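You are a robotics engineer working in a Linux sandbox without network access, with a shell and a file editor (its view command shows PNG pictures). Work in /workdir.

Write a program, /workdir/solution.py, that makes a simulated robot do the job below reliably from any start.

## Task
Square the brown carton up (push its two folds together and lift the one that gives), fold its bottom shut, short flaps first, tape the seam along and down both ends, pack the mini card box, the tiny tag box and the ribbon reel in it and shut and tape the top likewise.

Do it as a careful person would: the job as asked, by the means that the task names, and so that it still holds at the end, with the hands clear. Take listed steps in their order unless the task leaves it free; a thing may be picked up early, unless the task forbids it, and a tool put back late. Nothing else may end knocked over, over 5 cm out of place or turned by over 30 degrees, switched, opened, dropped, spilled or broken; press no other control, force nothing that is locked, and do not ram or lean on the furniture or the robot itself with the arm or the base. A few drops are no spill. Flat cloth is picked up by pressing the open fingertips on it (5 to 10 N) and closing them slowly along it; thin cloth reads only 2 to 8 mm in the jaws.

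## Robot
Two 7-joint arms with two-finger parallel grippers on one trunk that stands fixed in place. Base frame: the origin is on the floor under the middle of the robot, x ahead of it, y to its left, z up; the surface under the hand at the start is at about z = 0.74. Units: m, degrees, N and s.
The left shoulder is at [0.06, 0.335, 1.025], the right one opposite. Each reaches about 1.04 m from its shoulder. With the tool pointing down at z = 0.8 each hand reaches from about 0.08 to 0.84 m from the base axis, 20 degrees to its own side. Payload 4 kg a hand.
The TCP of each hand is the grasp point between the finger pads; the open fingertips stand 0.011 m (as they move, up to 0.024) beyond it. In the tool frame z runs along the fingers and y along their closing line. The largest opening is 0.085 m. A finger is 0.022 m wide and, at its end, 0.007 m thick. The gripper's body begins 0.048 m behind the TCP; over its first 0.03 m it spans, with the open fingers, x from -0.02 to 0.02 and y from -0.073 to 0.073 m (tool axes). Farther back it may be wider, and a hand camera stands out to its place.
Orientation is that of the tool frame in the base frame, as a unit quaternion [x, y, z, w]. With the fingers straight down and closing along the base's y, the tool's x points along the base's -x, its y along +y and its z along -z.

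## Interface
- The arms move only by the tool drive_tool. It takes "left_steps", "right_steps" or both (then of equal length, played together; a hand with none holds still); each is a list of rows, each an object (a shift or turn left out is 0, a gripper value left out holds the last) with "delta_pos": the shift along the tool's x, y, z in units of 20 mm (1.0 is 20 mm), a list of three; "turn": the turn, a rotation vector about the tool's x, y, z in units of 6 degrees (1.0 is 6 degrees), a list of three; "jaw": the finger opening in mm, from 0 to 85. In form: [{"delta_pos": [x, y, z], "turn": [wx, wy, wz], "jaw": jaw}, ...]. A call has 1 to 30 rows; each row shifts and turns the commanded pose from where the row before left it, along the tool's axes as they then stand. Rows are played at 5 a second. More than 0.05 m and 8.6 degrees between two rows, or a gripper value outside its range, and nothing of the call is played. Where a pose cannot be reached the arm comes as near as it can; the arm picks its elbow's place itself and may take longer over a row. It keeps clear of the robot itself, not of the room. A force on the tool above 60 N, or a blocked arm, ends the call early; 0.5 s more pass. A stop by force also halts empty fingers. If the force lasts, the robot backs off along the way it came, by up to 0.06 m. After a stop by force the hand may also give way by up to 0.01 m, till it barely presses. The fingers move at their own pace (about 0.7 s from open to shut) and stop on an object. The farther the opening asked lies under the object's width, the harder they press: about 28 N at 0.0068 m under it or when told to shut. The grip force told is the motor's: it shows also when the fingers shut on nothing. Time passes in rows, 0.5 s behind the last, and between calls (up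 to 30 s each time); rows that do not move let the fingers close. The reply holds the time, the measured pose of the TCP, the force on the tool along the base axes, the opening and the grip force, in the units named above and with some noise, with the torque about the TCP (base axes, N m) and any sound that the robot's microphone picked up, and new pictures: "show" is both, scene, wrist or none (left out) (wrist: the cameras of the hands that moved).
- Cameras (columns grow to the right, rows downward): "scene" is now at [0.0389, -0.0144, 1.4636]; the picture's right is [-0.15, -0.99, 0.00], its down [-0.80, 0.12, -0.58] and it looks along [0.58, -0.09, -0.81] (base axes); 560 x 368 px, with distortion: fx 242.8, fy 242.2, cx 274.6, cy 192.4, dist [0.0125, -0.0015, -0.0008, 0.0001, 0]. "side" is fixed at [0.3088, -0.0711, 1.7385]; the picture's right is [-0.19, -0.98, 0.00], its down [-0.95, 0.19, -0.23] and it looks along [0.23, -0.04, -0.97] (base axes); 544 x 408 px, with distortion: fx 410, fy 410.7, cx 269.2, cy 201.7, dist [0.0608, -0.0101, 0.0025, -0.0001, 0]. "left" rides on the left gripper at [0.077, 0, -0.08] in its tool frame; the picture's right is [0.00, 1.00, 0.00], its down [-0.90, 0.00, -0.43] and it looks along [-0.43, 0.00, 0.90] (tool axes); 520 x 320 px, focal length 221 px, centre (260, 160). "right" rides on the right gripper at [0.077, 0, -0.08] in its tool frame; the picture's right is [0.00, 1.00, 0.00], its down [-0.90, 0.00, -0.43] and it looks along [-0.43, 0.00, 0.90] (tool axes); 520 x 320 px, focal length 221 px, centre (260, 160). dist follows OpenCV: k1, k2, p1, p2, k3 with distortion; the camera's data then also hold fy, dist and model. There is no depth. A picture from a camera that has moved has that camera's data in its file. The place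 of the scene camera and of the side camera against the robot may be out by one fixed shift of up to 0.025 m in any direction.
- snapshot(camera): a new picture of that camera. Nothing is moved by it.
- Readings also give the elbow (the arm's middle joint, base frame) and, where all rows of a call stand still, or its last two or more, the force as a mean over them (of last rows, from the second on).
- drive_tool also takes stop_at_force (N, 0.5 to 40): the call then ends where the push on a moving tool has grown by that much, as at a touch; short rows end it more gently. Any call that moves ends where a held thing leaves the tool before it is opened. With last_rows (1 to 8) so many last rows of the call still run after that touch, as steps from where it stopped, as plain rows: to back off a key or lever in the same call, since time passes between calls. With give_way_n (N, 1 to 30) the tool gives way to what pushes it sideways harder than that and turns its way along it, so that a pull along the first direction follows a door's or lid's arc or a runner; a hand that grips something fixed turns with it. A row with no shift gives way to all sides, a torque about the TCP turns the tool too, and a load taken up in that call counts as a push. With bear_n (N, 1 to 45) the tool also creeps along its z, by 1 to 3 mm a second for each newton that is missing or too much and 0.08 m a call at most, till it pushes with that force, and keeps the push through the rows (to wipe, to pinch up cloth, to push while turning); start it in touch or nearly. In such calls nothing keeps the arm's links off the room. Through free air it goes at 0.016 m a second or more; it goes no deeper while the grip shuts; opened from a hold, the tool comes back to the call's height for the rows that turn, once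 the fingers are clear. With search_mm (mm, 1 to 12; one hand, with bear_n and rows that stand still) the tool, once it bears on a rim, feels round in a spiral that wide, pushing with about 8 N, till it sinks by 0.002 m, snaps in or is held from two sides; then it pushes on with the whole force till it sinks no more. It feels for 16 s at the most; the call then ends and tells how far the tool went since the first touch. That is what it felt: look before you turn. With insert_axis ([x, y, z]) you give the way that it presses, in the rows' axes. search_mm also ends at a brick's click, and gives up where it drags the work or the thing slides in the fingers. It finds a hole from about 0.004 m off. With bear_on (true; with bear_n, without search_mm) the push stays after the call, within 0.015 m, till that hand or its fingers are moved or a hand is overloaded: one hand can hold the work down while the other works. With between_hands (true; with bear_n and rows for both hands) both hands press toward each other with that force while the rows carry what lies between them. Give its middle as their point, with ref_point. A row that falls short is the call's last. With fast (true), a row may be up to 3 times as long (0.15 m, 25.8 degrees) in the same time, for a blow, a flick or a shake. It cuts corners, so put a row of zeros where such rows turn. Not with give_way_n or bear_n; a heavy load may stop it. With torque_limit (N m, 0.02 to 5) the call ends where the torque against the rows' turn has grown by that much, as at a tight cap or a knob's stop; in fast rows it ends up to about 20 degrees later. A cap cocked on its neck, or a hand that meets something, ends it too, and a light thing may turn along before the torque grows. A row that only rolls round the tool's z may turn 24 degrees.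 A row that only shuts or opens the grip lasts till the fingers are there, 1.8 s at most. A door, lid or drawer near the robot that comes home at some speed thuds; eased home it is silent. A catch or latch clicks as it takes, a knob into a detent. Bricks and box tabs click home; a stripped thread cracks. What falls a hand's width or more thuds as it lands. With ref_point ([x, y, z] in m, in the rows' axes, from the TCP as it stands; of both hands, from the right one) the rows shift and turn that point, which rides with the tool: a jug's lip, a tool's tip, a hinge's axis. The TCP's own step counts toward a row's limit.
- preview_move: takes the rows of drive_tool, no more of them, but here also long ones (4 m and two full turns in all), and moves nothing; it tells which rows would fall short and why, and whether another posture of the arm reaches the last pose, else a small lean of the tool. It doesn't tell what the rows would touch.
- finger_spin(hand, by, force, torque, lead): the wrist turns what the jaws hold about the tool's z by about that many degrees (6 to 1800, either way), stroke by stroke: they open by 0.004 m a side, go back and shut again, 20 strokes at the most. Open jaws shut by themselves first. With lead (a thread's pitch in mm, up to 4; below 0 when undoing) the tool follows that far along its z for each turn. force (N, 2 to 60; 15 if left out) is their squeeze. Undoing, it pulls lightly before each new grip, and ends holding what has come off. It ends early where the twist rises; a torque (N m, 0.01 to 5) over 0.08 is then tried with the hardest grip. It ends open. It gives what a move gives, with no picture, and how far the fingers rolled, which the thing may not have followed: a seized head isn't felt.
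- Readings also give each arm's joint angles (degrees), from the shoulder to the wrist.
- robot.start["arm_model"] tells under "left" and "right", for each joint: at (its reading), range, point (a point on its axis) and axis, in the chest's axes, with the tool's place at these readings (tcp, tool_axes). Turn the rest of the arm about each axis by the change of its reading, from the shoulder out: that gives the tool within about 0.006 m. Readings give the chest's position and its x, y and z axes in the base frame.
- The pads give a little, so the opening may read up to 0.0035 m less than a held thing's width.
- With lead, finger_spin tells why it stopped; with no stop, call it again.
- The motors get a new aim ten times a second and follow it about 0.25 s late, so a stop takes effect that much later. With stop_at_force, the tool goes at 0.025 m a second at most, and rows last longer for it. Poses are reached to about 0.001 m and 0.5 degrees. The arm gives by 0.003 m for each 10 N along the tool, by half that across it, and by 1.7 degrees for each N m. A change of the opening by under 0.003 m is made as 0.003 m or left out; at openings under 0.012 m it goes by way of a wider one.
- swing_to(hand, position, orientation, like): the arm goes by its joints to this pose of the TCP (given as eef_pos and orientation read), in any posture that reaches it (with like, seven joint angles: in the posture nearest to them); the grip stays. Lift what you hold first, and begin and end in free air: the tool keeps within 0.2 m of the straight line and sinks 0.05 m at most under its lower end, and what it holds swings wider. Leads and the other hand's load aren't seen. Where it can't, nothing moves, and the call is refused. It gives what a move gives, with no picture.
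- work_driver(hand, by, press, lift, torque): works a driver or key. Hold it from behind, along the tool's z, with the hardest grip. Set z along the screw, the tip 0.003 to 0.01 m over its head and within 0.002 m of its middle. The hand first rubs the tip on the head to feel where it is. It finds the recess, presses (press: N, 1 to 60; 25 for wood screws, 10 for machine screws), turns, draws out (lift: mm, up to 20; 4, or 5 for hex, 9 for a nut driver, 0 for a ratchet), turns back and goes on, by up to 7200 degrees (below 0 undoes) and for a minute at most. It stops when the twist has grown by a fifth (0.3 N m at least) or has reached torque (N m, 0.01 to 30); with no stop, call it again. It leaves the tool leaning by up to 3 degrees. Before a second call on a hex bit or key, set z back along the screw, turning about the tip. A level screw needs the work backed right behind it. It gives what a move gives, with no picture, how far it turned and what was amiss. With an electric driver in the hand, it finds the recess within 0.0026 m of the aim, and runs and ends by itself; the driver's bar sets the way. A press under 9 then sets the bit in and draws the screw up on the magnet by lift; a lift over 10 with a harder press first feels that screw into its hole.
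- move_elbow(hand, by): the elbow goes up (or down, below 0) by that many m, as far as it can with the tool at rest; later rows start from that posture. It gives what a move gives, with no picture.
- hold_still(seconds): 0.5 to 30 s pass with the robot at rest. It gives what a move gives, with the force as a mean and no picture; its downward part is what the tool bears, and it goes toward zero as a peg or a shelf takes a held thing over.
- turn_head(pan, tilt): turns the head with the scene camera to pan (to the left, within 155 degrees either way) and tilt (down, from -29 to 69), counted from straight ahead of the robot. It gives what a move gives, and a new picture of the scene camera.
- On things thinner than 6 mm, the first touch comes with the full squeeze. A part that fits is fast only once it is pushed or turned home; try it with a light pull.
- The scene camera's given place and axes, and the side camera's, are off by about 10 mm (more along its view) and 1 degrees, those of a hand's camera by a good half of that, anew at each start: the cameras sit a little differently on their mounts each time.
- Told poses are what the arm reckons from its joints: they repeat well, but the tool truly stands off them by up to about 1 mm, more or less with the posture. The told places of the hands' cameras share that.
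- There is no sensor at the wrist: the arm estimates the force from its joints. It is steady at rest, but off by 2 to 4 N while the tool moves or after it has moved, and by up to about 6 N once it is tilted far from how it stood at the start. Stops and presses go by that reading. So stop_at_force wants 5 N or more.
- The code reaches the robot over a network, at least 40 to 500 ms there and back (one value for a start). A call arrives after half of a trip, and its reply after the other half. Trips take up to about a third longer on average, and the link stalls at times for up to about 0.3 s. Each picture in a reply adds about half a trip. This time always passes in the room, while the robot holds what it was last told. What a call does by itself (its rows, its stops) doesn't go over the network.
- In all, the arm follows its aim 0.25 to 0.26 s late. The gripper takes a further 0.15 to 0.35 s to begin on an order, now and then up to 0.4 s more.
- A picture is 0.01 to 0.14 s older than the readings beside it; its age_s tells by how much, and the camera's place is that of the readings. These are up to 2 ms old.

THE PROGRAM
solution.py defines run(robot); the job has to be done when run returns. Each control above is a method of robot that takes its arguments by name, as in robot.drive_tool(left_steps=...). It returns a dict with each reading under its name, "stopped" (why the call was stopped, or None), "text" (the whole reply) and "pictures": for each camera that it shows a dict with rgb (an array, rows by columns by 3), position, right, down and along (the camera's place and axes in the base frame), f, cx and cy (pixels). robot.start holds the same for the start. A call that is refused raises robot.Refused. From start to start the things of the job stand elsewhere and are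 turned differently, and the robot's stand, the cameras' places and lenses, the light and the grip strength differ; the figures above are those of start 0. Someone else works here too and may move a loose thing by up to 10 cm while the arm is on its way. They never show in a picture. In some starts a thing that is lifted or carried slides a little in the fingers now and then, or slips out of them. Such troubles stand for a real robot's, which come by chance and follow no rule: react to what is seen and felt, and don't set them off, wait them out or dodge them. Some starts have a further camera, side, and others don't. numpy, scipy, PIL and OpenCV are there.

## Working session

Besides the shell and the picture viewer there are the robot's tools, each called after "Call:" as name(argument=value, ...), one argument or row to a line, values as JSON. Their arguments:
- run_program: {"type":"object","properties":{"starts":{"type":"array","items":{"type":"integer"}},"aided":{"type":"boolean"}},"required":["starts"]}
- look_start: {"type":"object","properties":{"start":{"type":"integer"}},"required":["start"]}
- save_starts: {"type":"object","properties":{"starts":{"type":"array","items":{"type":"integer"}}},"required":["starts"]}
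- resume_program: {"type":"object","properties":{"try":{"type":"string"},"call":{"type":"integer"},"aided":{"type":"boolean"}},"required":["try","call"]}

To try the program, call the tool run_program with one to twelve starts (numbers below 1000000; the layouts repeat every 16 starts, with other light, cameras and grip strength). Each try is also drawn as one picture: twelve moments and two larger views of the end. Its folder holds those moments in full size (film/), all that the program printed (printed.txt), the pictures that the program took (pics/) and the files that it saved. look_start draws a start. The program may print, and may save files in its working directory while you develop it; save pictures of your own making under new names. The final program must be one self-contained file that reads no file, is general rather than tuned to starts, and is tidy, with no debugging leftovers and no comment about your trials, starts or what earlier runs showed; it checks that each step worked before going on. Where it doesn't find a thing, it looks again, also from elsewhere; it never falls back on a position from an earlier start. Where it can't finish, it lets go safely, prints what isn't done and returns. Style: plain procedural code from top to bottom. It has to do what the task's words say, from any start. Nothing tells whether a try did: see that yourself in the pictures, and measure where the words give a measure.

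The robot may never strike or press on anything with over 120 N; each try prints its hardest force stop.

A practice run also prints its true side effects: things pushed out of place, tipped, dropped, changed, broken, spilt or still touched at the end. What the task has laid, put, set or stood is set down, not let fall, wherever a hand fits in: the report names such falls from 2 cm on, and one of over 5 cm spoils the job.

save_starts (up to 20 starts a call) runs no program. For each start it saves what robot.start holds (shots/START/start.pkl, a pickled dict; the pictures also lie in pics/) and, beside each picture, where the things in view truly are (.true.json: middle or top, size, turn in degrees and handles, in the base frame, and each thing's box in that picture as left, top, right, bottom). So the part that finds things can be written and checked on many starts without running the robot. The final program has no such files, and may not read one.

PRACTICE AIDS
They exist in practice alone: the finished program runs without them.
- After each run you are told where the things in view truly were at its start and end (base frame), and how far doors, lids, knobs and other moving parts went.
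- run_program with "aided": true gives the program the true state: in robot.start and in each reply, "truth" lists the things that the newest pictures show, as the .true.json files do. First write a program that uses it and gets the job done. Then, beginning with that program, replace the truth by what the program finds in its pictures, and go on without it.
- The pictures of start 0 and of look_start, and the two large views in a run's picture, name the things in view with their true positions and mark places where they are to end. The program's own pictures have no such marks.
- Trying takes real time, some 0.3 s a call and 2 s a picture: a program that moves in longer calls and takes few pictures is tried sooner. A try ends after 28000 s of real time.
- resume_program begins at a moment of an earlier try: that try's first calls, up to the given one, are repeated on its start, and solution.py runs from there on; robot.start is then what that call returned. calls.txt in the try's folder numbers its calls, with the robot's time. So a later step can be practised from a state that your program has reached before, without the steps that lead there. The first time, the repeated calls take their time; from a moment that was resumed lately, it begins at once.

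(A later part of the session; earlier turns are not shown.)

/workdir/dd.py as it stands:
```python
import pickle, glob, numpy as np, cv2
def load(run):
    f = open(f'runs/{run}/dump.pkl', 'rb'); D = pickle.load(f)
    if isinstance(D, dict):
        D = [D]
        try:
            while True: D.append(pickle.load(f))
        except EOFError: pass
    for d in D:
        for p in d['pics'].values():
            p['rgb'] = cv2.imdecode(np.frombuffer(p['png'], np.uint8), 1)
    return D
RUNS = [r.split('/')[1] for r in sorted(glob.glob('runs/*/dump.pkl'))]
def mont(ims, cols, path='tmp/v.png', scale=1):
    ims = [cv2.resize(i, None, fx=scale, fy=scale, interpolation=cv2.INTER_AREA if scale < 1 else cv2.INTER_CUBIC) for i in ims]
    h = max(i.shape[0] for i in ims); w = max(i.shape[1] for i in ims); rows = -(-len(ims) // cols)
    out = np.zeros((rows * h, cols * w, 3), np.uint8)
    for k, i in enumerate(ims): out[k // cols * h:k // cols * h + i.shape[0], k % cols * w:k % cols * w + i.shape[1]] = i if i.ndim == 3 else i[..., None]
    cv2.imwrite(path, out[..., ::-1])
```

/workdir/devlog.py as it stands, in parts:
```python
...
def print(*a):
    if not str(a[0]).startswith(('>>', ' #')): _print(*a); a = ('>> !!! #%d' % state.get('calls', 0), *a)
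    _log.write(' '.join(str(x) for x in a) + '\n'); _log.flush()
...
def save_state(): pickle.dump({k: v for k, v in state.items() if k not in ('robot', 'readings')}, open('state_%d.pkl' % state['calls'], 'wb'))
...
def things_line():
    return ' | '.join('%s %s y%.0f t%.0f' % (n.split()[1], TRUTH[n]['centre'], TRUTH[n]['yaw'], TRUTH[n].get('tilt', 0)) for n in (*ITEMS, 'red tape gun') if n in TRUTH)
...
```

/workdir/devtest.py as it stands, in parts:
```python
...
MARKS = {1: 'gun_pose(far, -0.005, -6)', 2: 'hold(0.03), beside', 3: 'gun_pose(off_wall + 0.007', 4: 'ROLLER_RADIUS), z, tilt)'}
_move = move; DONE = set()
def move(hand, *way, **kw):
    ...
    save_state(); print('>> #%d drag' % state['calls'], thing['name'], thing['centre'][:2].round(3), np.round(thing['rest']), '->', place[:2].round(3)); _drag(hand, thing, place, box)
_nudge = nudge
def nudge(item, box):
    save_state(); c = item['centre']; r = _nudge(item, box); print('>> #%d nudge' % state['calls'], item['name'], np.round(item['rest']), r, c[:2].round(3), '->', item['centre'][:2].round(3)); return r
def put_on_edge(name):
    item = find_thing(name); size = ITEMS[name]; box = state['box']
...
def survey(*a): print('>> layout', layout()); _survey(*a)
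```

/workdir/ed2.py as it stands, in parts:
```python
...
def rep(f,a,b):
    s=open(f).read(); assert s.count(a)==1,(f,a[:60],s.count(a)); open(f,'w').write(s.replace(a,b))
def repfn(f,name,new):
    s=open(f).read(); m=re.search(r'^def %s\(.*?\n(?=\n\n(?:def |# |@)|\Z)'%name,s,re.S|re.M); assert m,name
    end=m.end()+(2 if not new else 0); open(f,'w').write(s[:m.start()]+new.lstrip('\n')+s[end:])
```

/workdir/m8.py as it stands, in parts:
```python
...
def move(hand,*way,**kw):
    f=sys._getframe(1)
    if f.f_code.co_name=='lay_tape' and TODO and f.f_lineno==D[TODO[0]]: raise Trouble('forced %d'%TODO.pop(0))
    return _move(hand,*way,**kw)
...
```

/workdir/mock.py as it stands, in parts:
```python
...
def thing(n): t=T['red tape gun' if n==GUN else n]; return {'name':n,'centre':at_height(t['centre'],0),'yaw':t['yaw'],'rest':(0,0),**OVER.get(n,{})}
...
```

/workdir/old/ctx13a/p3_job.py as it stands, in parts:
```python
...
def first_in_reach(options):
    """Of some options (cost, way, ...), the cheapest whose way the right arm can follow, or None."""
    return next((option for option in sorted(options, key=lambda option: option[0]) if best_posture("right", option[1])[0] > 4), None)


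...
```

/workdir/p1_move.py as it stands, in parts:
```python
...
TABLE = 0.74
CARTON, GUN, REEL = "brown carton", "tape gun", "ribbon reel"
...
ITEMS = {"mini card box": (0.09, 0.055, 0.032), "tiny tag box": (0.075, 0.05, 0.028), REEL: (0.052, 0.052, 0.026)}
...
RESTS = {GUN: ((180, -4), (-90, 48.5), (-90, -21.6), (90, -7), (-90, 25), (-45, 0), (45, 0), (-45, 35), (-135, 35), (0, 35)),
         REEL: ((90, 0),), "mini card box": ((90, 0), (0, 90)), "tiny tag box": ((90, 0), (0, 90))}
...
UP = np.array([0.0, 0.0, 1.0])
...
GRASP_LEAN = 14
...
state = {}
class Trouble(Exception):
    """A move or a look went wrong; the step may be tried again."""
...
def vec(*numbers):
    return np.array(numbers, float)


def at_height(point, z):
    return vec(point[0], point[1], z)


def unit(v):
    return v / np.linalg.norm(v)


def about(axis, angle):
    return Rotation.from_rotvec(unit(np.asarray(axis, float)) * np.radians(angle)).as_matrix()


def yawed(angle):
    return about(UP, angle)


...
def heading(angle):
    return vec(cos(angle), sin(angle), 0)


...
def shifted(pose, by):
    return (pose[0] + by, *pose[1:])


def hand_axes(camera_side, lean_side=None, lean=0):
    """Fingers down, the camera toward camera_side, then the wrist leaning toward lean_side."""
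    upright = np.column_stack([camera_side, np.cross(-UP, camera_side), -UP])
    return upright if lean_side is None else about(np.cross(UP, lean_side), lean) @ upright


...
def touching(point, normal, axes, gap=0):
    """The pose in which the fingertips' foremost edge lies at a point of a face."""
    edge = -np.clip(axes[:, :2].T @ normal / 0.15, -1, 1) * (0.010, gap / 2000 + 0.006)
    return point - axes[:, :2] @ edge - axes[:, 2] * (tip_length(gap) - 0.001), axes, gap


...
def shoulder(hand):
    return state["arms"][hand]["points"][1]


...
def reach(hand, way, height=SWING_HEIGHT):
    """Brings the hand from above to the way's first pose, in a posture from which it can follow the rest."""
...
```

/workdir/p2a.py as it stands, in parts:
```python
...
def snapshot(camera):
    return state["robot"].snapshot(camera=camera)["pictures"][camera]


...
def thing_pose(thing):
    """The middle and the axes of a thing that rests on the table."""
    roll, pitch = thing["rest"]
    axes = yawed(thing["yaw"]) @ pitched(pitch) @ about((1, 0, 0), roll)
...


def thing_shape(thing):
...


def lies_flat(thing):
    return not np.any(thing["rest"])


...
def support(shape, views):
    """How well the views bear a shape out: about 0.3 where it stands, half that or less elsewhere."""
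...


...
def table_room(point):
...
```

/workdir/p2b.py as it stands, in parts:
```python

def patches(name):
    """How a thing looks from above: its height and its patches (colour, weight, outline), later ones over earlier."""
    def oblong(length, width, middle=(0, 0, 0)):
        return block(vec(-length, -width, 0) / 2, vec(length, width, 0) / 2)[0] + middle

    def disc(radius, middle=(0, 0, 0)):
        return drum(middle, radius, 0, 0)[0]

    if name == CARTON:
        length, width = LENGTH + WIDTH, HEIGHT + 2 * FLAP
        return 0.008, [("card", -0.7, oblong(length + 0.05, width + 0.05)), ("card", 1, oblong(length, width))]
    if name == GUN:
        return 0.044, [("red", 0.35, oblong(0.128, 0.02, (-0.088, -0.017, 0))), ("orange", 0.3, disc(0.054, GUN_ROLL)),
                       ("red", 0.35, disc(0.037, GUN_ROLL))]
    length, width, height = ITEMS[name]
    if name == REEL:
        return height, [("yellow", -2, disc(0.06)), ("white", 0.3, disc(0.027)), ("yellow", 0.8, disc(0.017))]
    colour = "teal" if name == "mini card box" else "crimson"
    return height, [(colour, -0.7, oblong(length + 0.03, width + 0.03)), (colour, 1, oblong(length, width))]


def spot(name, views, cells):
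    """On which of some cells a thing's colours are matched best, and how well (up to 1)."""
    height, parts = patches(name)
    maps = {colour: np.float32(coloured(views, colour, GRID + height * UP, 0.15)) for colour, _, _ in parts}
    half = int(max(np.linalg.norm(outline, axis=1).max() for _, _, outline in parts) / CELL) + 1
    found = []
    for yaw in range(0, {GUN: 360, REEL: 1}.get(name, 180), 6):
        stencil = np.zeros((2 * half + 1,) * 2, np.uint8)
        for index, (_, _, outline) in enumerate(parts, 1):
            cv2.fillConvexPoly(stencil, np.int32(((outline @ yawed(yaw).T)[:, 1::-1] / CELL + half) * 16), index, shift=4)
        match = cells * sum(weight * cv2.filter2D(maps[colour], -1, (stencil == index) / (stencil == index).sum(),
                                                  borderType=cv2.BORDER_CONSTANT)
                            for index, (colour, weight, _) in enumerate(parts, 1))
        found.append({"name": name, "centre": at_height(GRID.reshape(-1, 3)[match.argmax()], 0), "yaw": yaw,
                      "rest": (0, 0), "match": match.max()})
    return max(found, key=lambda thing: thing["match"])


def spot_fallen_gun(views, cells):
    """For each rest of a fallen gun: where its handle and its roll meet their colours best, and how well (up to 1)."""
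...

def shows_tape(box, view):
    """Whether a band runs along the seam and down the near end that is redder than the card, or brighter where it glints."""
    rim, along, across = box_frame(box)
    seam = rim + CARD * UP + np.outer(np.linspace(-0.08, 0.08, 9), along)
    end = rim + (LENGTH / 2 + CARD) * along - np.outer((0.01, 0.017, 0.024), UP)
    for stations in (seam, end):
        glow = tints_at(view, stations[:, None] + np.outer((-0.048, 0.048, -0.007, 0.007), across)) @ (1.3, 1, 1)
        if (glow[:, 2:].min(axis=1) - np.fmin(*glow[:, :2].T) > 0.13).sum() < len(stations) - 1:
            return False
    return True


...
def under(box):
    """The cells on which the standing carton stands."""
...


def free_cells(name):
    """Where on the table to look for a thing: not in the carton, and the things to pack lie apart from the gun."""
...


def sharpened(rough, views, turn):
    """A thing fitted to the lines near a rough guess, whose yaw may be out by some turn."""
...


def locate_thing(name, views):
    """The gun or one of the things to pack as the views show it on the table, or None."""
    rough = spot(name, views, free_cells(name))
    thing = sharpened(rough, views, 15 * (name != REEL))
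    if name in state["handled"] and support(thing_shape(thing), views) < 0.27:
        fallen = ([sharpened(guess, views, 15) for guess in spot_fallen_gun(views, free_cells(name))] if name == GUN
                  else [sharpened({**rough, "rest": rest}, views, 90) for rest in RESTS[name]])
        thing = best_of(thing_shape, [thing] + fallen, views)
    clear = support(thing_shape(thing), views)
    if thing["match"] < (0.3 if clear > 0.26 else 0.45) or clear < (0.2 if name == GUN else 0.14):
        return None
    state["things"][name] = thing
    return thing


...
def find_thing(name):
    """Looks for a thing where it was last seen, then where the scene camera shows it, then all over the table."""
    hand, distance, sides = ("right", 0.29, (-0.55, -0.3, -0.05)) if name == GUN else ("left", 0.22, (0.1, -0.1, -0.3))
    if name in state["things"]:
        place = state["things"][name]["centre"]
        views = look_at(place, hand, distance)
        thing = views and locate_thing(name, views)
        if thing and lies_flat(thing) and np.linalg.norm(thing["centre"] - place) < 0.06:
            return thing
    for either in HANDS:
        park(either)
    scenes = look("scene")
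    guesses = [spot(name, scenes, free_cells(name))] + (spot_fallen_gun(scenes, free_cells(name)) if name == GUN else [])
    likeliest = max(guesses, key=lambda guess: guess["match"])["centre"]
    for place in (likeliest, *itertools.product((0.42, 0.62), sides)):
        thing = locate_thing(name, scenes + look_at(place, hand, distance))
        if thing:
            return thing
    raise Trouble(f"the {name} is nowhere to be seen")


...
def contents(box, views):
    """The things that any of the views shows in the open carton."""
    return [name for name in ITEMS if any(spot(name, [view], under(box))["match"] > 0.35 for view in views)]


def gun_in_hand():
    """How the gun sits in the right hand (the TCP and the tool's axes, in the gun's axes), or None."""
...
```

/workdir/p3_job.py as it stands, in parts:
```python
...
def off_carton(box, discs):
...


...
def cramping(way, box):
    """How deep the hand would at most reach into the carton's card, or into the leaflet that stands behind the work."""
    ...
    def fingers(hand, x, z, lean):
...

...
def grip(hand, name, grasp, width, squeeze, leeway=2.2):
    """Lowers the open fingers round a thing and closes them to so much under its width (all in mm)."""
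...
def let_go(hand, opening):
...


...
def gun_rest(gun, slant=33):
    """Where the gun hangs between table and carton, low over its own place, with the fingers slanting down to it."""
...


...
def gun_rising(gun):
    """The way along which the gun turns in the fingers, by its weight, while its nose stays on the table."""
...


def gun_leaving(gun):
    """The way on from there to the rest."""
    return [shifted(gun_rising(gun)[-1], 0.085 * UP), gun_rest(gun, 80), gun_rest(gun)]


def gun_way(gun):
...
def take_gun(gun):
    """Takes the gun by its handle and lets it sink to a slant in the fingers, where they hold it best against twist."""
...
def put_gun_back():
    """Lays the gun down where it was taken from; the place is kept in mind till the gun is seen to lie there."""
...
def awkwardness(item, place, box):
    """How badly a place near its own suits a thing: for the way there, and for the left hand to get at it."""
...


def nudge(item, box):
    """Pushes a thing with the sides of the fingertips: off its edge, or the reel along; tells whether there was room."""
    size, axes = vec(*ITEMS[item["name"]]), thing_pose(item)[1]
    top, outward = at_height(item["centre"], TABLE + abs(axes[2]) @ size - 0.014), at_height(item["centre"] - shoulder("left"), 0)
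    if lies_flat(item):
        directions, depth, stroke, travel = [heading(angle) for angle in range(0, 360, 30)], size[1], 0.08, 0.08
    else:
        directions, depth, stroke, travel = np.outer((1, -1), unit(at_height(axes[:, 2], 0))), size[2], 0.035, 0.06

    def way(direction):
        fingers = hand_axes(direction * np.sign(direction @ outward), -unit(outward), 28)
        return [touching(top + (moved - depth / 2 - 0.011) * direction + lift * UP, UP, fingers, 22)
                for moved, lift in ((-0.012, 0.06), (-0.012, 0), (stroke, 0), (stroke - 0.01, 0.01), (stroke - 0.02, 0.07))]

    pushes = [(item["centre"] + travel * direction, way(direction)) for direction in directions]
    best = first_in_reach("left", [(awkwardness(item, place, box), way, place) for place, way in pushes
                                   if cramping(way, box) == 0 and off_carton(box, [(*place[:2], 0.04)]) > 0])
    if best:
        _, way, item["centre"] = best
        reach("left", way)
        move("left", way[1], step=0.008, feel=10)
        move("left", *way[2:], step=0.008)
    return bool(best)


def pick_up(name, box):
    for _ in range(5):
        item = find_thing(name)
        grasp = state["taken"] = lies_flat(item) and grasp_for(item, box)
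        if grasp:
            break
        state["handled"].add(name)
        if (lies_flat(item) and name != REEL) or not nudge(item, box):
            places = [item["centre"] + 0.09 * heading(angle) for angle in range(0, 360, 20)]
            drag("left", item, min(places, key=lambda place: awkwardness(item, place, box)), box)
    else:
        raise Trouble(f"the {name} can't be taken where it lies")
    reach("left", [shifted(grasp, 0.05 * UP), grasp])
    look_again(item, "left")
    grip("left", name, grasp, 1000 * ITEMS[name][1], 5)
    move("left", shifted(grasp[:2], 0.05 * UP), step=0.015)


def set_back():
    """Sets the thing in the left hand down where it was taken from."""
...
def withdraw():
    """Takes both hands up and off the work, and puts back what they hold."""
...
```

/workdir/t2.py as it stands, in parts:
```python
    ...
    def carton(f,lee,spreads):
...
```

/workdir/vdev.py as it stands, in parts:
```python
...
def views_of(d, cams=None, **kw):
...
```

```bash
cd /workdir; export OMP_NUM_THREADS=1 OPENBLAS_NUM_THREADS=1; mkdir -p old/ctx16a; cp p1_move.py p2a.py p2b.py p3_job.py old/ctx16a/; sed -i 's/^for l in Pool(2).imap(f,.*/for l in Pool(2).imap(f,[(.16,.08,.08),(.18,.08,.08),(.16,.10,.08),(.18,.10,.10),(.16,.08,.10),(.19,.06,.11)]): _print(l)/' m9.py; time python3 m9.py; cat ed2.py
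```

```text
(0.16, 0.08, 0.08) basket 44/16(L7) carton 51/69(L2) merit [26. 27. 27. 27. 27.]
(0.18, 0.08, 0.08) basket 44/16(L7) carton 51/69(L2) merit [26. 27. 27. 27. 27.]
(0.16, 0.1, 0.08) basket 44/16(L7) carton 51/69(L2) merit [26. 27. 27. 27. 27.]
(0.18, 0.1, 0.1) basket 44/16(L7) carton 51/69(L2) merit [26. 27. 27. 27. 27.]
(0.16, 0.08, 0.1) basket 44/16(L7) carton 51/69(L2) merit [26. 27. 27. 27. 27.]
(0.19, 0.06, 0.11) basket 44/16(L7) carton 51/69(L2) merit [26. 27. 27. 27. 27.]
import re
def rep(f,a,b):
    s=open(f).read(); assert s.count(a)==1,(f,a[:60],s.count(a)); open(f,'w').write(s.replace(a,b))
def repfn(f,name,new):
    s=open(f).read(); m=re.search(r'^def %s\(.*?\n(?=\n\n(?:def |# |@)|\Z)'%name,s,re.S|re.M); assert m,name
    end=m.end()+(2 if not new else 0); open(f,'w').write(s[:m.start()]+new.lstrip('\n')+s[end:])
real	0m9.693s
user	0m17.435s
sys	0m0.071s
```

```bash
cd /workdir; export OMP_NUM_THREADS=1 OPENBLAS_NUM_THREADS=1; cat > e10.py <<'E'
from ed2 import *
repfn('p3_job.py','gun_leaving','''
def gun_leaving(gun):
    """The way on from there to the rest; it leaves room under the nose for a gun that slides in the fingers."""
    return [shifted(gun_rising(gun)[-1], 0.16 * UP), shifted(gun_rest(gun, 80), vec(0, 0.08, 0.08)), gun_rest(gun)]
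''')
rep('p2b.py','''else [sharpened({**rough, "rest": rest}, views, 90) for rest in RESTS[name]])''','''else [sharpened({**rough, "rest": rest}, views, 180) for rest in RESTS[name]])''')
rep('p2b.py','''    if thing["match"] < (0.3 if clear > 0.26 else 0.45) or clear < (0.2 if name == GUN else 0.14):
''','''    only_rim_of_lid = name not in (GUN, REEL) and not lies_flat(thing)
    if thing["match"] < (0.45 if clear < 0.26 else 0.14 if only_rim_of_lid else 0.3) or clear < (0.2 if name == GUN else 0.14):
''')
rep('p3_job.py','''    """Pushes a thing with the sides of the fingertips: off its edge, or the reel along; tells whether there was room."""
''','''    """Pushes with the sides of the fingertips: a thing on edge over, face up, or the reel along; tells whether there was room."""
''')
rep('p3_job.py','''        directions, depth, stroke, travel = np.outer((1, -1), unit(at_height(axes[:, 2], 0))), size[2], 0.035, 0.06
''','''        signs = (1, -1) if item["name"] == REEL else (-1,)
        directions, depth, stroke, travel = np.outer(signs, unit(at_height(axes[:, 2], 0))), size[2], 0.035, 0.06
''')
E
python3 e10.py
cat > devtest2.py <<'E'

# ================= dev: boxes on their side, right after the survey
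def _quick():
    for pan, tilt in ((-12, 54),): survey(pan, tilt)
    box = state['box']
    for name in list(ITEMS)[:2]:
        try:
            put_on_edge(name); pick_up(name, box); print('>> picked', name, things_line()); set_back()
        except Trouble as t: print('quick', name, t); withdraw()
        snapshot('scene'); print('>> after', things_line())
    gun = find_thing(GUN); take_gun(gun); gun_in_hand(); put_gun_back()
    raise Trouble('quick test over')
square_carton = _quick
E
./mk.sh p1_move.py p2a.py p2b.py p3_job.py devlog.py devtest.py devtest2.py; sed -i 's/^_move = move; DONE = set()/_move = move; DONE = set(); LINES = {}/' solution.py; python3 -c "import ast;ast.parse(open('solution.py').read())"
```

```text
(no output)
```

Call:
run_program(
  starts=[430,427,423,418],
  aided=true,
)

```text
start 430: the program ran to its end; ended at 432 s after 152 calls; force stops 0; side effects: order tags on the floor; picture: runs/057_start430/film.png
truly, at the start (base frame, m): brown carton middle [0.431, -0.161, 0.742], turned -21.0 degrees; mini card box middle [0.616, 0.067, 0.756], turned 98.0 degrees; brown carton inside top [0.417, -0.198, 0.811], turned -21.0 degrees; tiny tag box middle [0.343, 0.062, 0.754], turned -54.0 degrees; ribbon reel middle [0.451, 0.032, 0.753], turned 25.0 degrees; brown carton back bottom flap middle [0.528, -0.285, 0.75], turned to 0.0 degrees (shut 90.0, open 0.0); brown carton front bottom flap middle [0.402, -0.236, 0.742], turned to 0.0 degrees (shut 90.0, open 0.0); brown carton back wall middle [0.557, -0.21, 0.75], turned to 178.0 degrees (shut 90.0, open 0.0); brown carton left bottom flap middle [0.378, -0.222, 0.748], turned to 0.0 degrees (shut 90.0, open 0.0); brown carton left wall middle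 [0.405, -0.151, 0.748], turned to 2.0 degrees (shut 90.0, open 0.0); brown carton back top flap middle [0.586, -0.136, 0.75], turned to 0.0 degrees (shut 90.0, open 0.0); brown carton front top flap middle [0.46, -0.087, 0.742], turned to 0.0 degrees (shut 90.0, open 0.0); brown carton left top flap middle [0.433, -0.08, 0.748], turned to 0.0 degrees (shut 90.0, open 0.0); carton leaflet middle [0.792, -0.284, 0.873], turned -87.0 degrees; red tape gun middle [0.51, -0.546, 0.769], turned 8.0 degrees
truly, at the end (base frame, m): brown carton middle [0.431, -0.161, 0.742], turned -21.0 degrees; mini card box middle [0.617, 0.067, 0.756], turned 98.0 degrees; brown carton inside top [0.417, -0.198, 0.811], turned -21.0 degrees; tiny tag box middle [0.289, -0.127, 0.025], turned -132.0 degrees; ribbon reel middle [0.451, 0.032, 0.753], turned 25.0 degrees; red tape gun middle [0.511, -0.549, 0.769], turned 8.0 degrees
truly, parts that move: brown carton back bottom flap turns from 90 (shut) to 0 (open) degrees: 0 at the start, 0 to 0 on the way, 0 at the end; brown carton front bottom flap turns from 90 (shut) to 0 (open) degrees: 0 at the start, 0 to 0 on the way, 0 at the end; brown carton back wall turns from 90 (shut) to 0 (open) degrees: 178 at the start, 178 to 178 on the way, 178 at the end; brown carton left bottom flap turns from 90 (shut) to 0 (open) degrees: 0 at the start, 0 to 0 on the way, 0 at the end; brown carton left wall turns from 90 (shut) to 0 (open) degrees: 2 at the start, 2 to 2 on the way, 2 at the end; brown carton back top flap turns from 90 (shut) to 0 (open) degrees: 0 at the start, 0 to 0 on the way, 0 at the end; brown carton front top flap turns from 90 (shut) to 0 (open) degrees: 0 at the start, 0 to 0 on the way, 0 at the end; brown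 carton left top flap turns from 90 (shut) to 0 (open) degrees: 0 at the start, 0 to 0 on the way, 0 at the end
quick tiny tag box the tiny tag box is nowhere to be seen
Given up: quick test over. Not done: square the carton up, shut and tape its bottom, pack the three things, shut and tape its top.

start 427: the program ran to its end; ended at 360 s after 135 calls; force stops 0; side effects: order tags on the floor; picture: runs/057_start427/film.png
truly, at the start (base frame, m): brown carton middle [0.502, -0.164, 0.742], turned -100.0 degrees; mini card box middle [0.521, 0.003, 0.756], turned -85.0 degrees; brown carton inside top [0.463, -0.157, 0.811], turned -100.0 degrees; tiny tag box middle [0.622, 0.082, 0.754], turned -178.0 degrees; ribbon reel middle [0.635, -0.028, 0.753], turned 131.0 degrees; brown carton back wall middle [0.478, -0.296, 0.75], turned to 178.0 degrees (shut 90.0, open 0.0); brown carton back bottom flap middle [0.4, -0.282, 0.75], turned to 0.0 degrees (shut 90.0, open 0.0); brown carton back top flap middle [0.557, -0.311, 0.75], turned to 0.0 degrees (shut 90.0, open 0.0); brown carton left wall middle [0.507, -0.136, 0.748], turned to 2.0 degrees (shut 90.0, open 0.0); brown carton left bottom flap middle [0.432, -0.123, 0.748], turned to 0.0 degrees (shut 90.0, open 0.0); brown carton front bottom flap middle [0.424, -0.149, 0.742], turned to 0.0 degrees (shut 90.0, open 0.0); brown carton left top flap middle [0.582, -0.15, 0.748], turned to 0.0 degrees (shut 90.0, open 0.0); brown carton front top flap middle [0.581, -0.178, 0.742], turned to 0.0 degrees (shut 90.0, open 0.0); red tape gun middle [0.571, -0.515, 0.769], turned -5.0 degrees
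truly, at the end (base frame, m): mini card box middle [0.521, 0.003, 0.756], turned -85.0 degrees; brown carton inside top [0.463, -0.157, 0.811], turned -100.0 degrees; tiny tag box middle [0.626, 0.237, 0.014], turned -172.0 degrees; ribbon reel middle [0.635, -0.028, 0.753], turned 131.0 degrees; red tape gun middle [0.569, -0.517, 0.769], turned -5.0 degrees
truly, parts that move: brown carton back wall turns from 90 (shut) to 0 (open) degrees: 178 at the start, 178 to 178 on the way, 178 at the end; brown carton back bottom flap turns from 90 (shut) to 0 (open) degrees: 0 at the start, 0 to 0 on the way, 0 at the end; brown carton back top flap turns from 90 (shut) to 0 (open) degrees: 0 at the start, 0 to 0 on the way, 0 at the end; brown carton left wall turns from 90 (shut) to 0 (open) degrees: 2 at the start, 2 to 2 on the way, 2 at the end; brown carton left bottom flap turns from 90 (shut) to 0 (open) degrees: 0 at the start, 0 to 0 on the way, 0 at the end; brown carton front bottom flap turns from 90 (shut) to 0 (open) degrees: 0 at the start, 0 to 0 on the way, 0 at the end; brown carton left top flap turns from 90 (shut) to 0 (open) degrees: 0 at the start, 0 to 0 on the way, 0 at the end; brown carton front top flap turns from 90 (shut) to 0 (open) degrees: 0 at the start, 0 to 0 on the way, 0 at the end
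quick mini card box the fingers met something over the mini card box
quick tiny tag box the tiny tag box is nowhere to be seen
Given up: quick test over. Not done: square the carton up, shut and tape its bottom, pack the three things, shut and tape its top.

start 423: the program ran to its end; ended at 231 s after 80 calls; force stops 0; side effects: none; picture: runs/057_start423/film.png
truly, at the start (base frame, m): brown carton middle [0.41, -0.111, 0.742], turned -85.0 degrees; mini card box middle [0.455, 0.067, 0.756], turned 16.0 degrees; brown carton inside top [0.371, -0.114, 0.811], turned -85.0 degrees; tiny tag box middle [0.328, 0.102, 0.754], turned 166.0 degrees; ribbon reel middle [0.527, 0.161, 0.753], turned -142.0 degrees; brown carton back top flap middle [0.503, -0.237, 0.75], turned to 0.0 degrees (shut 90.0, open 0.0); brown carton back wall middle [0.423, -0.245, 0.75], turned to 178.0 degrees (shut 90.0, open 0.0); red tape gun middle [0.41, -0.478, 0.769], turned -19.0 degrees; brown carton back bottom flap middle [0.343, -0.253, 0.75], turned to 0.0 degrees (shut 90.0, open 0.0); brown carton left top flap middle [0.484, -0.076, 0.748], turned to 0.0 degrees (shut 90.0, open 0.0); brown carton left wall middle [0.408, -0.083, 0.748], turned to 2.0 degrees (shut 90.0, open 0.0); brown carton front top flap middle [0.49, -0.103, 0.742], turned to 0.0 degrees (shut 90.0, open 0.0); carton leaflet middle [0.699, -0.042, 0.873], turned -94.0 degrees; brown carton left bottom flap middle [0.332, -0.09, 0.748], turned to 0.0 degrees (shut 90.0, open 0.0); brown carton front bottom flap middle [0.331, -0.118, 0.742], turned to 0.0 degrees (shut 90.0, open 0.0)
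truly, at the end (base frame, m): brown carton middle [0.41, -0.111, 0.742], turned -85.0 degrees; mini card box middle [0.454, 0.067, 0.756], turned 16.0 degrees; brown carton inside top [0.371, -0.114, 0.811], turned -85.0 degrees; tiny tag box middle [0.328, 0.102, 0.754], turned 166.0 degrees; ribbon reel middle [0.527, 0.161, 0.753], turned -142.0 degrees; red tape gun middle [0.41, -0.477, 0.769], turned -19.0 degrees; yellow t-shirt middle [0.614, -0.717, 0.777], its own corners (two of the hem, then the upper outer ends) [[0.628, -0.766, 0.745], [0.568, -0.748, 0.746], [0.527, -0.719, 0.745], [0.627, -0.682, 0.746]], the middle of its top edge [0.568, -0.735, 0.791], 18% lying open; t-shirt basket middle [0.602, -0.72, 0.772], turned 0.0 degrees
truly, parts that move: brown carton back top flap turns from 90 (shut) to 0 (open) degrees: 0 at the start, 0 to 0 on the way, 0 at the end; brown carton back wall turns from 90 (shut) to 0 (open) degrees: 178 at the start, 178 to 178 on the way, 178 at the end; brown carton back bottom flap turns from 90 (shut) to 0 (open) degrees: 0 at the start, 0 to 0 on the way, 0 at the end; brown carton left top flap turns from 90 (shut) to 0 (open) degrees: 0 at the start, 0 to 0 on the way, 0 at the end; brown carton left wall turns from 90 (shut) to 0 (open) degrees: 2 at the start, 2 to 2 on the way, 2 at the end; brown carton front top flap turns from 90 (shut) to 0 (open) degrees: 0 at the start, 0 to 0 on the way, 0 at the end; brown carton left bottom flap turns from 90 (shut) to 0 (open) degrees: 0 at the start, 0 to 0 on the way, 0 at the end; brown carton front bottom flap turns from 90 (shut) to 0 (open) degrees: 0 at the start, 0 to 0 on the way, 0 at the end
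quick mini card box the fingers met something over the mini card box
Given up: quick test over. Not done: square the carton up, shut and tape its bottom, pack the three things, shut and tape its top.

start 418: the program ran to its end; ended at 356 s after 129 calls; force stops 0; side effects: none; picture: runs/057_start418/film.png
truly, at the start (base frame, m): brown carton middle [0.425, -0.06, 0.742], turned -102.0 degrees; mini card box middle [0.477, 0.156, 0.756], turned -95.0 degrees; brown carton inside top [0.387, -0.053, 0.811], turned -102.0 degrees; tiny tag box middle [0.382, 0.115, 0.754], turned 128.0 degrees; ribbon reel middle [0.593, 0.057, 0.753], turned -128.0 degrees; brown carton back top flap middle [0.477, -0.209, 0.75], turned to 0.0 degrees (shut 90.0, open 0.0); red tape gun middle [0.462, -0.389, 0.769], turned 16.0 degrees; brown carton back wall middle [0.398, -0.193, 0.75], turned to 178.0 degrees (shut 90.0, open 0.0); brown carton back bottom flap middle [0.32, -0.177, 0.75], turned to 0.0 degrees (shut 90.0, open 0.0); brown carton front top flap middle [0.504, -0.077, 0.742], turned to 0.0 degrees (shut 90.0, open 0.0); brown carton left top flap middle [0.506, -0.049, 0.748], turned to 0.0 degrees (shut 90.0, open 0.0); brown carton left wall middle [0.431, -0.033, 0.748], turned to 2.0 degrees (shut 90.0, open 0.0); carton leaflet middle [0.793, -0.139, 0.873], turned -88.0 degrees; brown carton front bottom flap middle [0.347, -0.044, 0.742], turned to 0.0 degrees (shut 90.0, open 0.0); brown carton left bottom flap middle [0.356, -0.018, 0.748], turned to 0.0 degrees (shut 90.0, open 0.0)
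truly, at the end (base frame, m): mini card box middle [0.477, 0.156, 0.756], turned -95.0 degrees; brown carton inside top [0.391, -0.057, 0.811], turned -104.0 degrees; tiny tag box middle [0.449, 0.061, 0.765], turned 129.0 degrees; ribbon reel middle [0.593, 0.057, 0.753], turned -128.0 degrees; red tape gun middle [0.466, -0.39, 0.769], turned 16.0 degrees
truly, parts that move: brown carton back top flap turns from 90 (shut) to 0 (open) degrees: 0 at the start, 0 to 0 on the way, 0 at the end; brown carton back wall turns from 90 (shut) to 0 (open) degrees: 178 at the start, 178 to 178 on the way, 178 at the end; brown carton back bottom flap turns from 90 (shut) to 0 (open) degrees: 0 at the start, 0 to 0 on the way, 0 at the end; brown carton front top flap turns from 90 (shut) to 0 (open) degrees: 0 at the start, 0 to 0 on the way, 0 at the end; brown carton left top flap turns from 90 (shut) to 0 (open) degrees: 0 at the start, 0 to 0 on the way, 0 at the end; brown carton left wall turns from 90 (shut) to 0 (open) degrees: 2 at the start, 2 to 2 on the way, 2 at the end; brown carton front bottom flap turns from 90 (shut) to 0 (open) degrees: 0 at the start, 0 to 0 on the way, 0 at the end; brown carton left bottom flap turns from 90 (shut) to 0 (open) degrees: 0 at the start, 0 to 0 on the way, 0 at the end
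quick tiny tag box the tiny tag box is nowhere to be seen
Given up: quick test over. Not done: square the carton up, shut and tape its bottom, pack the three things, shut and tape its top.
```

```bash
cd /workdir; for s in 430 427 418; do echo == $s; grep -E "^>>" runs/057_start$s/log.txt | sed -n '/put on edge tiny/,/nowhere/p' | cut -c1-170 | head -22; done; grep -E "nudge" runs/057_start418/log.txt | cut -c1-200
```

```text
== 430
>> put on edge tiny tag box 0.0
>> on edge card [0.617, 0.067, 0.756] y98 t0 | tag [0.344, 0.061, 0.765] y-54 t90 | reel [0.451, 0.032, 0.753] y25 t0 | tape [0.51, -0.546, 0.769] y8 t0
>> #67 tiny tag box s0.34 m0.22 [0.347 0.058] y126 r[91. -7.] e [ 3 -3] -0
>> #72 tiny tag box s0.36 m0.16 [0.346 0.06 ] y126 r[90. -1.] e [ 2 -1] 0
>> #72 nudge tiny tag box [90. -1.] False [0.346 0.06 ] -> [0.346 0.06 ]
>> #72 drag tiny tag box [0.346 0.06 ] [90. -1.] -> [ 0.33  -0.029]
>> STOPPED stopped in row 14 (left hand): the force on the tool changed by as much as was asked; the commanded pose now lies on the row's line, as far along as the tool g
>> #78 tiny tag box s0.30 m0.22 [ 0.329 -0.026] y126 r[91. -2.] e [0 0] 0
>> #83 tiny tag box s0.32 m0.17 [ 0.33  -0.027] y126 r[90. -1.] e [ 1 -1] 0
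>> #86 nudge tiny tag box [90. -1.] True [ 0.33  -0.027] -> [ 0.282 -0.063]
>> #88 tiny tag box s0.31 m0.21 [ 0.304 -0.047] y125 r[87.  3.] e [ 3 -1] -1
>> #95 tiny tag box s0.34 m0.16 [ 0.303 -0.046] y126 r[89. -0.] e [2 0] -0
>> #98 nudge tiny tag box [89. -0.] True [ 0.303 -0.046] -> [ 0.255 -0.082]
>> #100 tiny tag box s0.35 m0.21 [ 0.275 -0.066] y127 r[87. -1.] e [2 0] 1
>> #107 tiny tag box s0.34 m0.17 [ 0.275 -0.067] y126 r[89.  0.] e [ 2 -1] 0
>> #110 nudge tiny tag box [89.  0.] True [ 0.275 -0.067] -> [ 0.226 -0.103]
>> #112 tiny tag box s0.00 None ?
>> #117 tiny tag box s0.19 None ?
>> #119 tiny tag box s0.19 None ?
>> #121 tiny tag box s0.19 None ?
>> #123 tiny tag box s0.19 None ?
>> #125 tiny tag box s0.19 None ?
== 427
>> put on edge tiny tag box 0.0
>> on edge card [0.521, 0.003, 0.756] y-85 t0 | tag [0.623, 0.081, 0.765] y-177 t90 | reel [0.635, -0.028, 0.753] y131 t0 | tape [0.571, -0.515, 0.769] y-5 t0
>> #61 tiny tag box s0.34 m0.20 [0.624 0.081] y3 r[86. -3.] e [1 0] -0
>> #66 tiny tag box s0.31 m0.15 [0.624 0.081] y3 r[89. -0.] e [1 0] -0
>> #69 nudge tiny tag box [89. -0.] True [0.624 0.081] -> [0.621 0.141]
>> #71 tiny tag box s0.29 m0.23 [0.623 0.109] y1 r[89. -3.] e [1 1] 1
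>> #77 tiny tag box s0.31 m0.15 [0.623 0.108] y0 r[89. -2.] e [1 0] 0
>> #81 nudge tiny tag box [89. -2.] True [0.623 0.108] -> [0.623 0.168]
>> #83 tiny tag box s0.28 m0.20 [0.623 0.115] y178 r[80.  3.] e [  0 -10] 1
>> #89 tiny tag box s0.32 m0.17 [0.624 0.123] y-2 r[86. -3.] e [ 1 -2] 1
>> #92 nudge tiny tag box [86. -3.] True [0.624 0.123] -> [0.627 0.183]
>> #95 tiny tag box s0.15 None ?
>> #98 tiny tag box s0.09 None ?
>> #100 tiny tag box s0.09 None ?
>> #104 tiny tag box s0.09 None ?
>> #106 tiny tag box s0.09 None ?
>> #108 tiny tag box s0.09 None ?
>> #110 tiny tag box s0.09 None ?
>> #112 tiny tag box s0.09 None ?
>> !!! #112 quick tiny tag box the tiny tag box is nowhere to be seen
== 418
>> put on edge tiny tag box 0.0
>> on edge card [0.477, 0.156, 0.756] y-95 t0 | tag [0.384, 0.115, 0.765] y128 t90 | reel [0.593, 0.057, 0.753] y-128 t0 | tape [0.462, -0.389, 0.769] y16 t0
>> #67 tiny tag box s0.30 m0.22 [0.384 0.114] y129 r[93. -2.] e [ 0 -1] 1
>> #70 tiny tag box s0.11 None ?
>> #72 tiny tag box s0.36 None ?
>> #74 tiny tag box s0.11 None ?
>> #76 tiny tag box s0.11 None ?
>> #78 tiny tag box s0.37 m0.14 [0.386 0.113] y128 r[91. -0.] e [ 2 -2] 0
>> #78 nudge tiny tag box [91. -0.] False [0.386 0.113] -> [0.386 0.113]
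>> #78 drag tiny tag box [0.386 0.113] [91. -0.] -> [0.455 0.056]
>> STOPPED stopped in row 14 (left hand): the force on the tool changed by as much as was asked; the commanded pose now lies on the row's line, as far along as the tool g
>> #84 tiny tag box s0.35 m0.21 [0.451 0.059] y129 r[91.  4.] e [ 2 -2] -0
>> #88 tiny tag box s0.10 None ?
>> #91 tiny tag box s0.36 None ?
>> #94 tiny tag box s0.10 None ?
>> #96 tiny tag box s0.10 None ?
>> #99 tiny tag box s0.10 None ?
>> #102 tiny tag box s0.35 None ?
>> #104 tiny tag box s0.10 None ?
>> !!! #104 quick tiny tag box the tiny tag box is nowhere to be seen
>> #78 nudge tiny tag box [91. -0.] False [0.386 0.113] -> [0.386 0.113]
```

```bash
cd /workdir; export OMP_NUM_THREADS=1 OPENBLAS_NUM_THREADS=1; cat > e11.py <<'E'
from ed2 import *
rep('p2b.py','''    only_rim_of_lid = name not in (GUN, REEL) and not lies_flat(thing)
    if thing["match"] < (0.45 if clear < 0.26 else 0.14 if only_rim_of_lid else 0.3) or clear < (0.2 if name == GUN else 0.14):
''','''    if thing["match"] < (0.3 if clear > 0.26 else 0.45) or clear < (0.2 if name == GUN else 0.14):
''')
rep('p2b.py','def patches(name):','def patches(name, on_edge):')
rep('p2b.py','''    colour = "teal" if name == "mini card box" else "crimson"
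''','''    colour = "teal" if name == "mini card box" else "crimson"
    if on_edge:
        length, width, height = width, 0.009, width
''')
rep('p2b.py','def spot(name, views, cells):','def spot(name, views, cells, on_edge=False):')
rep('p2b.py','height, parts = patches(name)','height, parts = patches(name, on_edge)')
rep('p2b.py','''def shows_tape(box, view):''','''def spot_fallen(name, views, cells):
    """For each way in which a thing may rest after a fall: where its colours are matched best, and how well."""
    if name == GUN:
        return spot_fallen_gun(views, cells)
    rough = spot(name, views, cells, on_edge=True)
    return [{**rough, "rest": rest} for rest in RESTS[name]]


def shows_tape(box, view):''')
rep('p2b.py','''        fallen = ([sharpened(guess, views, 15) for guess in spot_fallen_gun(views, free_cells(name))] if name == GUN
                  else [sharpened({**rough, "rest": rest}, views, 180) for rest in RESTS[name]])
''','''        fallen = [sharpened(guess, views, 15 if name == GUN else 180) for guess in spot_fallen(name, views, free_cells(name))]
''')
rep('p2b.py','''(spot_fallen_gun(scenes, free_cells(name)) if name == GUN else [])''','''(spot_fallen(name, scenes, free_cells(name)) if name in state["handled"] else [])''')
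repfn('p3_job.py','nudge','''
def move_aside(item, box, options):
    """Of some options (way, place), the one that leaves a thing best placed on the table and has room, or None."""
    best = first_in_reach("left", [(awkwardness(item, place, box), way, place) for way, place in options
                                   if cramping(way, box) == 0 and min(off_carton(box, [(*place[:2], 0.04)]), table_room(place) - 0.03) > 0])
    if best:
        _, way, item["centre"] = best
        reach("left", way)
        return way


def push_reel(item, box):
    """Pushes the reel along with the sides of the fingertips; tells whether there was room."""
    _, width, height = ITEMS[REEL]
    top, outward = at_height(item["centre"], TABLE + height - 0.014), at_height(item["centre"] - shoulder("left"), 0)

    def option(direction):
        fingers = hand_axes(direction * np.sign(direction @ outward), -unit(outward), 28)
        stations = ((-0.012, 0.06), (-0.012, 0), (0.08, 0), (0.07, 0.01), (0.06, 0.07))
        return ([touching(top + (moved - width / 2 - 0.011) * direction + lift * UP, UP, fingers, 22) for moved, lift in stations],
                item["centre"] + 0.08 * direction)

    way = move_aside(item, box, [option(heading(angle)) for angle in range(0, 360, 30)])
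    if way:
        move("left", way[1], step=0.008, feel=10)
        move("left", *way[2:], step=0.008)
    return bool(way)


def lay_flat(item, box):
    """Takes a thing on edge by its faces and leans it over till it sinks down, face up; tells whether there was room."""
    (middle, axes), thickness = thing_pose(item), ITEMS[item["name"]][2]
    face, height, opening = unit(at_height(axes[:, 2], 0)), 2 * (middle[2] - TABLE), 1000 * thickness + 20

    def option(camera_side, turn):
        grasp = at_height(middle, TABLE + height - 0.004), hand_axes(camera_side, -camera_side, GRASP_LEAN), opening
        back = yawed(turn) @ -face
        foot = at_height(middle, TABLE) + thickness / 2 * back
        turned = [(grasp[0] + 0.003 * UP, yawed(turn * share) @ grasp[1]) for share in (0, 0.5, 1)]
        leaned = [(foot + 0.003 * UP + tilt @ (grasp[0] - foot), tilt @ turned[-1][1])
                  for tilt in (about(np.cross(UP, back), lean) for lean in (15, 30, 45))]
        away = shifted(leaned[-1], -0.07 * leaned[-1][1][:, 2])
        return [shifted(grasp, 0.07 * UP), grasp, *turned, *leaned, away], at_height(foot + height / 2 * back, 0)

    way = move_aside(item, box, [option(side * np.cross(UP, face), turn) for side in (1, -1) for turn in range(-180, 181, 45)])
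    if way:
        grip("left", item["name"], way[1], 1000 * thickness, 5)
        try:
            move("left", *way[2:-1], step=0.008, turn=5)
        finally:
            let_go("left", opening)
        move("left", way[-1], step=0.008)
    return bool(way)
''')
rep('p3_job.py','''        if (lies_flat(item) and name != REEL) or not nudge(item, box):
''','''        helped = (name == REEL and push_reel(item, box)) if lies_flat(item) else lay_flat(item, box)
        if not helped:
''')
E
python3 e11.py
cat > e9.py <<'E'
exec(open('vdev.py').read())
import glob
from multiprocessing import Pool
def job(r):
    out=[]
    f=sorted(glob.glob(f'runs/{r}/state_*.pkl'),key=lambda s:int(s.split('_')[-1][:-4]))
    if not f: return out
    S=pickle.load(open(f[-1],'rb')); state.update(S); state['handled']={'tiny tag box'}
    D=load(r); name='tiny tag box'; I=[d for d in D if d['tag']=='item' and d.get('name')==name and d['truth'][name].get('tilt',0)>50 and d['truth'][name]['centre'][2]>.7][:7]
    for d in I:
        V=views_of(d);  t=d['truth'][name]
        b=locate_thing(name,V)
        out.append((r,d['call'],list(d['pics']),'m %.2f %.2f'%(spot(name,V,free_cells(name))['match'],spot(name,V,free_cells(name),True)['match']), b and ('s%.2f'%support(thing_shape(b),V),np.round(b['rest']),'e',((b['centre']-t['centre'])[:2]*1000).round(),'lid',thing_pose(b)[1][:,2].round(1))))
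    return out
for o in Pool(2).imap(job,('056_start430','056_start427','057_start418','057_start427')):
    for l in o: print(*l)
E
time python3 e9.py
```

```text
056_start430 371 ['left'] m 0.22 0.77 ('s0.29', array([92.,  2.]), 'e', array([-3.,  5.]), 'lid', array([ 0.8,  0.6, -0. ]))
056_start430 376 ['scene', 'left'] m 0.16 0.61 ('s0.32', array([91., -3.]), 'e', array([ 3., -3.]), 'lid', array([ 0.8,  0.6, -0. ]))
056_start430 378 ['left'] m 0.22 0.76 ('s0.35', array([91., -3.]), 'e', array([ 4., -1.]), 'lid', array([ 0.8,  0.6, -0. ]))
056_start430 380 ['left'] m 0.21 0.72 ('s0.31', array([88., -1.]), 'e', array([ 3., -2.]), 'lid', array([0.8, 0.6, 0. ]))
056_start430 382 ['left'] m 0.11 0.11 None
056_start430 384 ['left'] m 0.10 0.11 None
056_start430 386 ['left'] m 0.11 0.11 None
056_start427 309 ['left'] m 0.19 0.69 ('s0.31', array([99., -2.]), 'e', array([0., 4.]), 'lid', array([ 0.1, -1. , -0.2]))
056_start427 314 ['scene', 'left'] m 0.16 0.62 ('s0.30', array([89., -2.]), 'e', array([ 0., -1.]), 'lid', array([ 0.1, -1. ,  0. ]))
056_start427 316 ['left'] m 0.08 0.09 None
056_start427 318 ['left'] m 0.23 0.95 ('s0.32', array([91., -1.]), 'e', array([ 0., -1.]), 'lid', array([ 0.1, -1. , -0. ]))
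056_start427 320 ['left'] m 0.11 0.18 None
056_start427 322 ['left'] m 0.19 0.69 ('s0.31', array([88., -5.]), 'e', array([-1., -0.]), 'lid', array([ 0.1, -1. ,  0. ]))
056_start427 324 ['left'] m 0.20 0.93 ('s0.28', array([92., -3.]), 'e', array([-1., -2.]), 'lid', array([ 0., -1., -0.]))
057_start418 67 ['left'] m 0.22 0.77 ('s0.30', array([93., -2.]), 'e', array([-0., -1.]), 'lid', array([ 0.8,  0.6, -0. ]))
057_start418 70 ['scene'] m 0.09 0.32 ('s0.27', array([90.,  2.]), 'e', array([ 2., -1.]), 'lid', array([0.8, 0.6, 0. ]))
057_start418 72 ['left'] m 0.21 0.77 ('s0.27', array([90., -1.]), 'e', array([ 1., -1.]), 'lid', array([0.8, 0.6, 0. ]))
057_start418 74 ['left'] m 0.10 0.11 None
057_start418 76 ['left'] m 0.10 0.11 None
057_start418 78 ['left'] m 0.21 0.83 ('s0.36', array([92., -3.]), 'e', array([ 4., -2.]), 'lid', array([ 0.8,  0.6, -0. ]))
057_start418 84 ['left'] m 0.21 0.77 ('s0.35', array([91.,  4.]), 'e', array([ 2., -2.]), 'lid', array([ 0.8,  0.6, -0. ]))
057_start427 61 ['left'] m 0.20 0.69 ('s0.31', array([99., -1.]), 'e', array([0., 5.]), 'lid', array([ 0. , -1. , -0.2]))
057_start427 66 ['scene', 'left'] m 0.15 0.55 ('s0.31', array([89., -0.]), 'e', array([1., 0.]), 'lid', array([ 0., -1.,  0.]))
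057_start427 71 ['left'] m 0.23 0.96 ('s0.29', array([89., -3.]), 'e', array([1., 1.]), 'lid', array([ 0., -1.,  0.]))
057_start427 77 ['scene', 'left'] m 0.15 0.60 ('s0.31', array([89., -2.]), 'e', array([ 1., -0.]), 'lid', array([ 0., -1.,  0.]))
057_start427 83 ['left'] m 0.20 0.84 ('s0.28', array([95., -3.]), 'e', array([1., 3.]), 'lid', array([-0. , -1. , -0.1]))
057_start427 89 ['scene', 'left'] m 0.17 0.53 ('s0.33', array([84., -2.]), 'e', array([ 1., -2.]), 'lid', array([-0. , -1. ,  0.1]))
real	0m37.349s
user	1m9.072s
sys	0m0.668s
```

```bash
cd /workdir; export OMP_NUM_THREADS=1 OPENBLAS_NUM_THREADS=1; cat > e12.py <<'E'
exec(open('vdev.py').read())
import glob
from multiprocessing import Pool
def job(r):
    out=[]
    f=sorted(glob.glob(f'runs/{r}/state_*.pkl'),key=lambda s:int(s.split('_')[-1][:-4]))
    S=pickle.load(open(f[-1],'rb')); state.update(S)
    D=[d for d in load(r) if d['tag']=='box' and d.get('found') and d['found']['stand']=='upright' and max(d['found']['flaps'][2:])<0 and max(d['found']['flaps'][:2])<30]
    for d in D[:4]:
        V=views_of(d); b=d['found']
        for n in list(ITEMS)[:2]:
            out.append((r,n,n in b['contents'],max(spot(n,[v],under(b))['match'] for v in V),max(spot(n,[v],under(b),True)['match'] for v in V)))
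    return out
O=sum(Pool(2).map(job,[r for r in RUNS if r[:3] in('054','055','056')]),[])
for n in list(ITEMS)[:2]:
    for c in (False,True):
        a=np.array([o[3:] for o in O if o[1]==n and o[2]==c]); print(n,c,len(a),'flat',np.percentile(a[:,0],(0,50,95,100)),'edge',np.percentile(a[:,1],(0,50,95,100)))
E
time python3 e12.py
```

```text
multiprocessing.pool.RemoteTraceback: 
"""
Traceback (most recent call last):
  File "/workdir/e12.py", line 7, in job
    S=pickle.load(open(f[-1],'rb')); state.update(S)
                       ~^^^^
IndexError: list index out of range
"""

The above exception was the direct cause of the following exception:

Traceback (most recent call last):
  File "/workdir/e12.py", line 14, in <module>
    O=sum(Pool(2).map(job,[r for r in RUNS if r[:3] in('054','055','056')]),[])
          ~~~~~~~~~~~^^^^^^^^^^^^^^^^^^^^^^^^^^^^^^^^^^^^^^^^^^^^^^^^^^^^^^
IndexError: list index out of range

real	4m7.296s
user	7m35.656s
sys	0m3.195s
```

```bash
cd /workdir; export OMP_NUM_THREADS=1 OPENBLAS_NUM_THREADS=1; sed -i "s/    S=pickle.load(open(f\[-1\],'rb')); state.update(S)/    if not f: return out\n    S=pickle.load(open(f[-1],'rb')); state.update(S)/; s/in('054','055','056')/in('054','056')/" e12.py; time python3 e12.py
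```

```text
mini card box False 22 flat [0. 0. 0. 0.] edge [0. 0. 0. 0.]
mini card box True 66 flat [0.8759 0.9067 0.9222 0.9257] edge [0.7389 0.8183 0.8653 0.8791]
tiny tag box False 49 flat [0. 0. 0. 0.] edge [0. 0. 0. 0.]
tiny tag box True 39 flat [0.8585 0.8969 0.9222 0.944 ] edge [0.7193 0.7512 0.8786 0.8915]
real	3m16.713s
user	5m55.834s
sys	0m2.634s
```

```bash
cd /workdir; export OMP_NUM_THREADS=1 OPENBLAS_NUM_THREADS=1; cat > e13.py <<'E'
from ed2 import *
rep('p2b.py','''    """The things that any of the views shows in the open carton."""
    return [name for name in ITEMS if any(spot(name, [view], under(box))["match"] > 0.35 for view in views)]''','''    """The things that any of the views shows in the open carton; of a box, a strip of its lid will do."""
    return [name for name in ITEMS if any(spot(name, [view], under(box), on_edge=True)["match"] > 0.35 for view in views)]''')
rep('devtest.py','''_nudge = nudge
def nudge(item, box):
    save_state(); c = item['centre']; r = _nudge(item, box); print('>> #%d nudge' % state['calls'], item['name'], np.round(item['rest']), r, c[:2].round(3), '->', item['centre'][:2].round(3)); return r
''','''_aside = move_aside
def move_aside(item, box, options):
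    save_state(); c = item['centre']; t0 = time.process_time(); r = _aside(item, box, options); print('>> #%d aside' % state['calls'], item['name'], np.round(item['rest']), bool(r), c[:2].round(3), '->', item['centre'][:2].round(3), 'cpu %.1f' % (time.process_time() - t0)); return r
''')
rep('devtest2.py',"list(ITEMS)[:2]","list(ITEMS)[1:]")
rep('devtest2.py',"    gun = find_thing(GUN); take_gun(gun); gun_in_hand(); put_gun_back()\n","")
E
python3 e13.py; ./mk.sh p1_move.py p2a.py p2b.py p3_job.py devlog.py devtest.py devtest2.py; sed -i 's/^_move = move; DONE = set()/_move = move; DONE = set(); LINES = {}/' solution.py; python3 -c "import ast;ast.parse(open('solution.py').read())"
```

```text
(no output)
```

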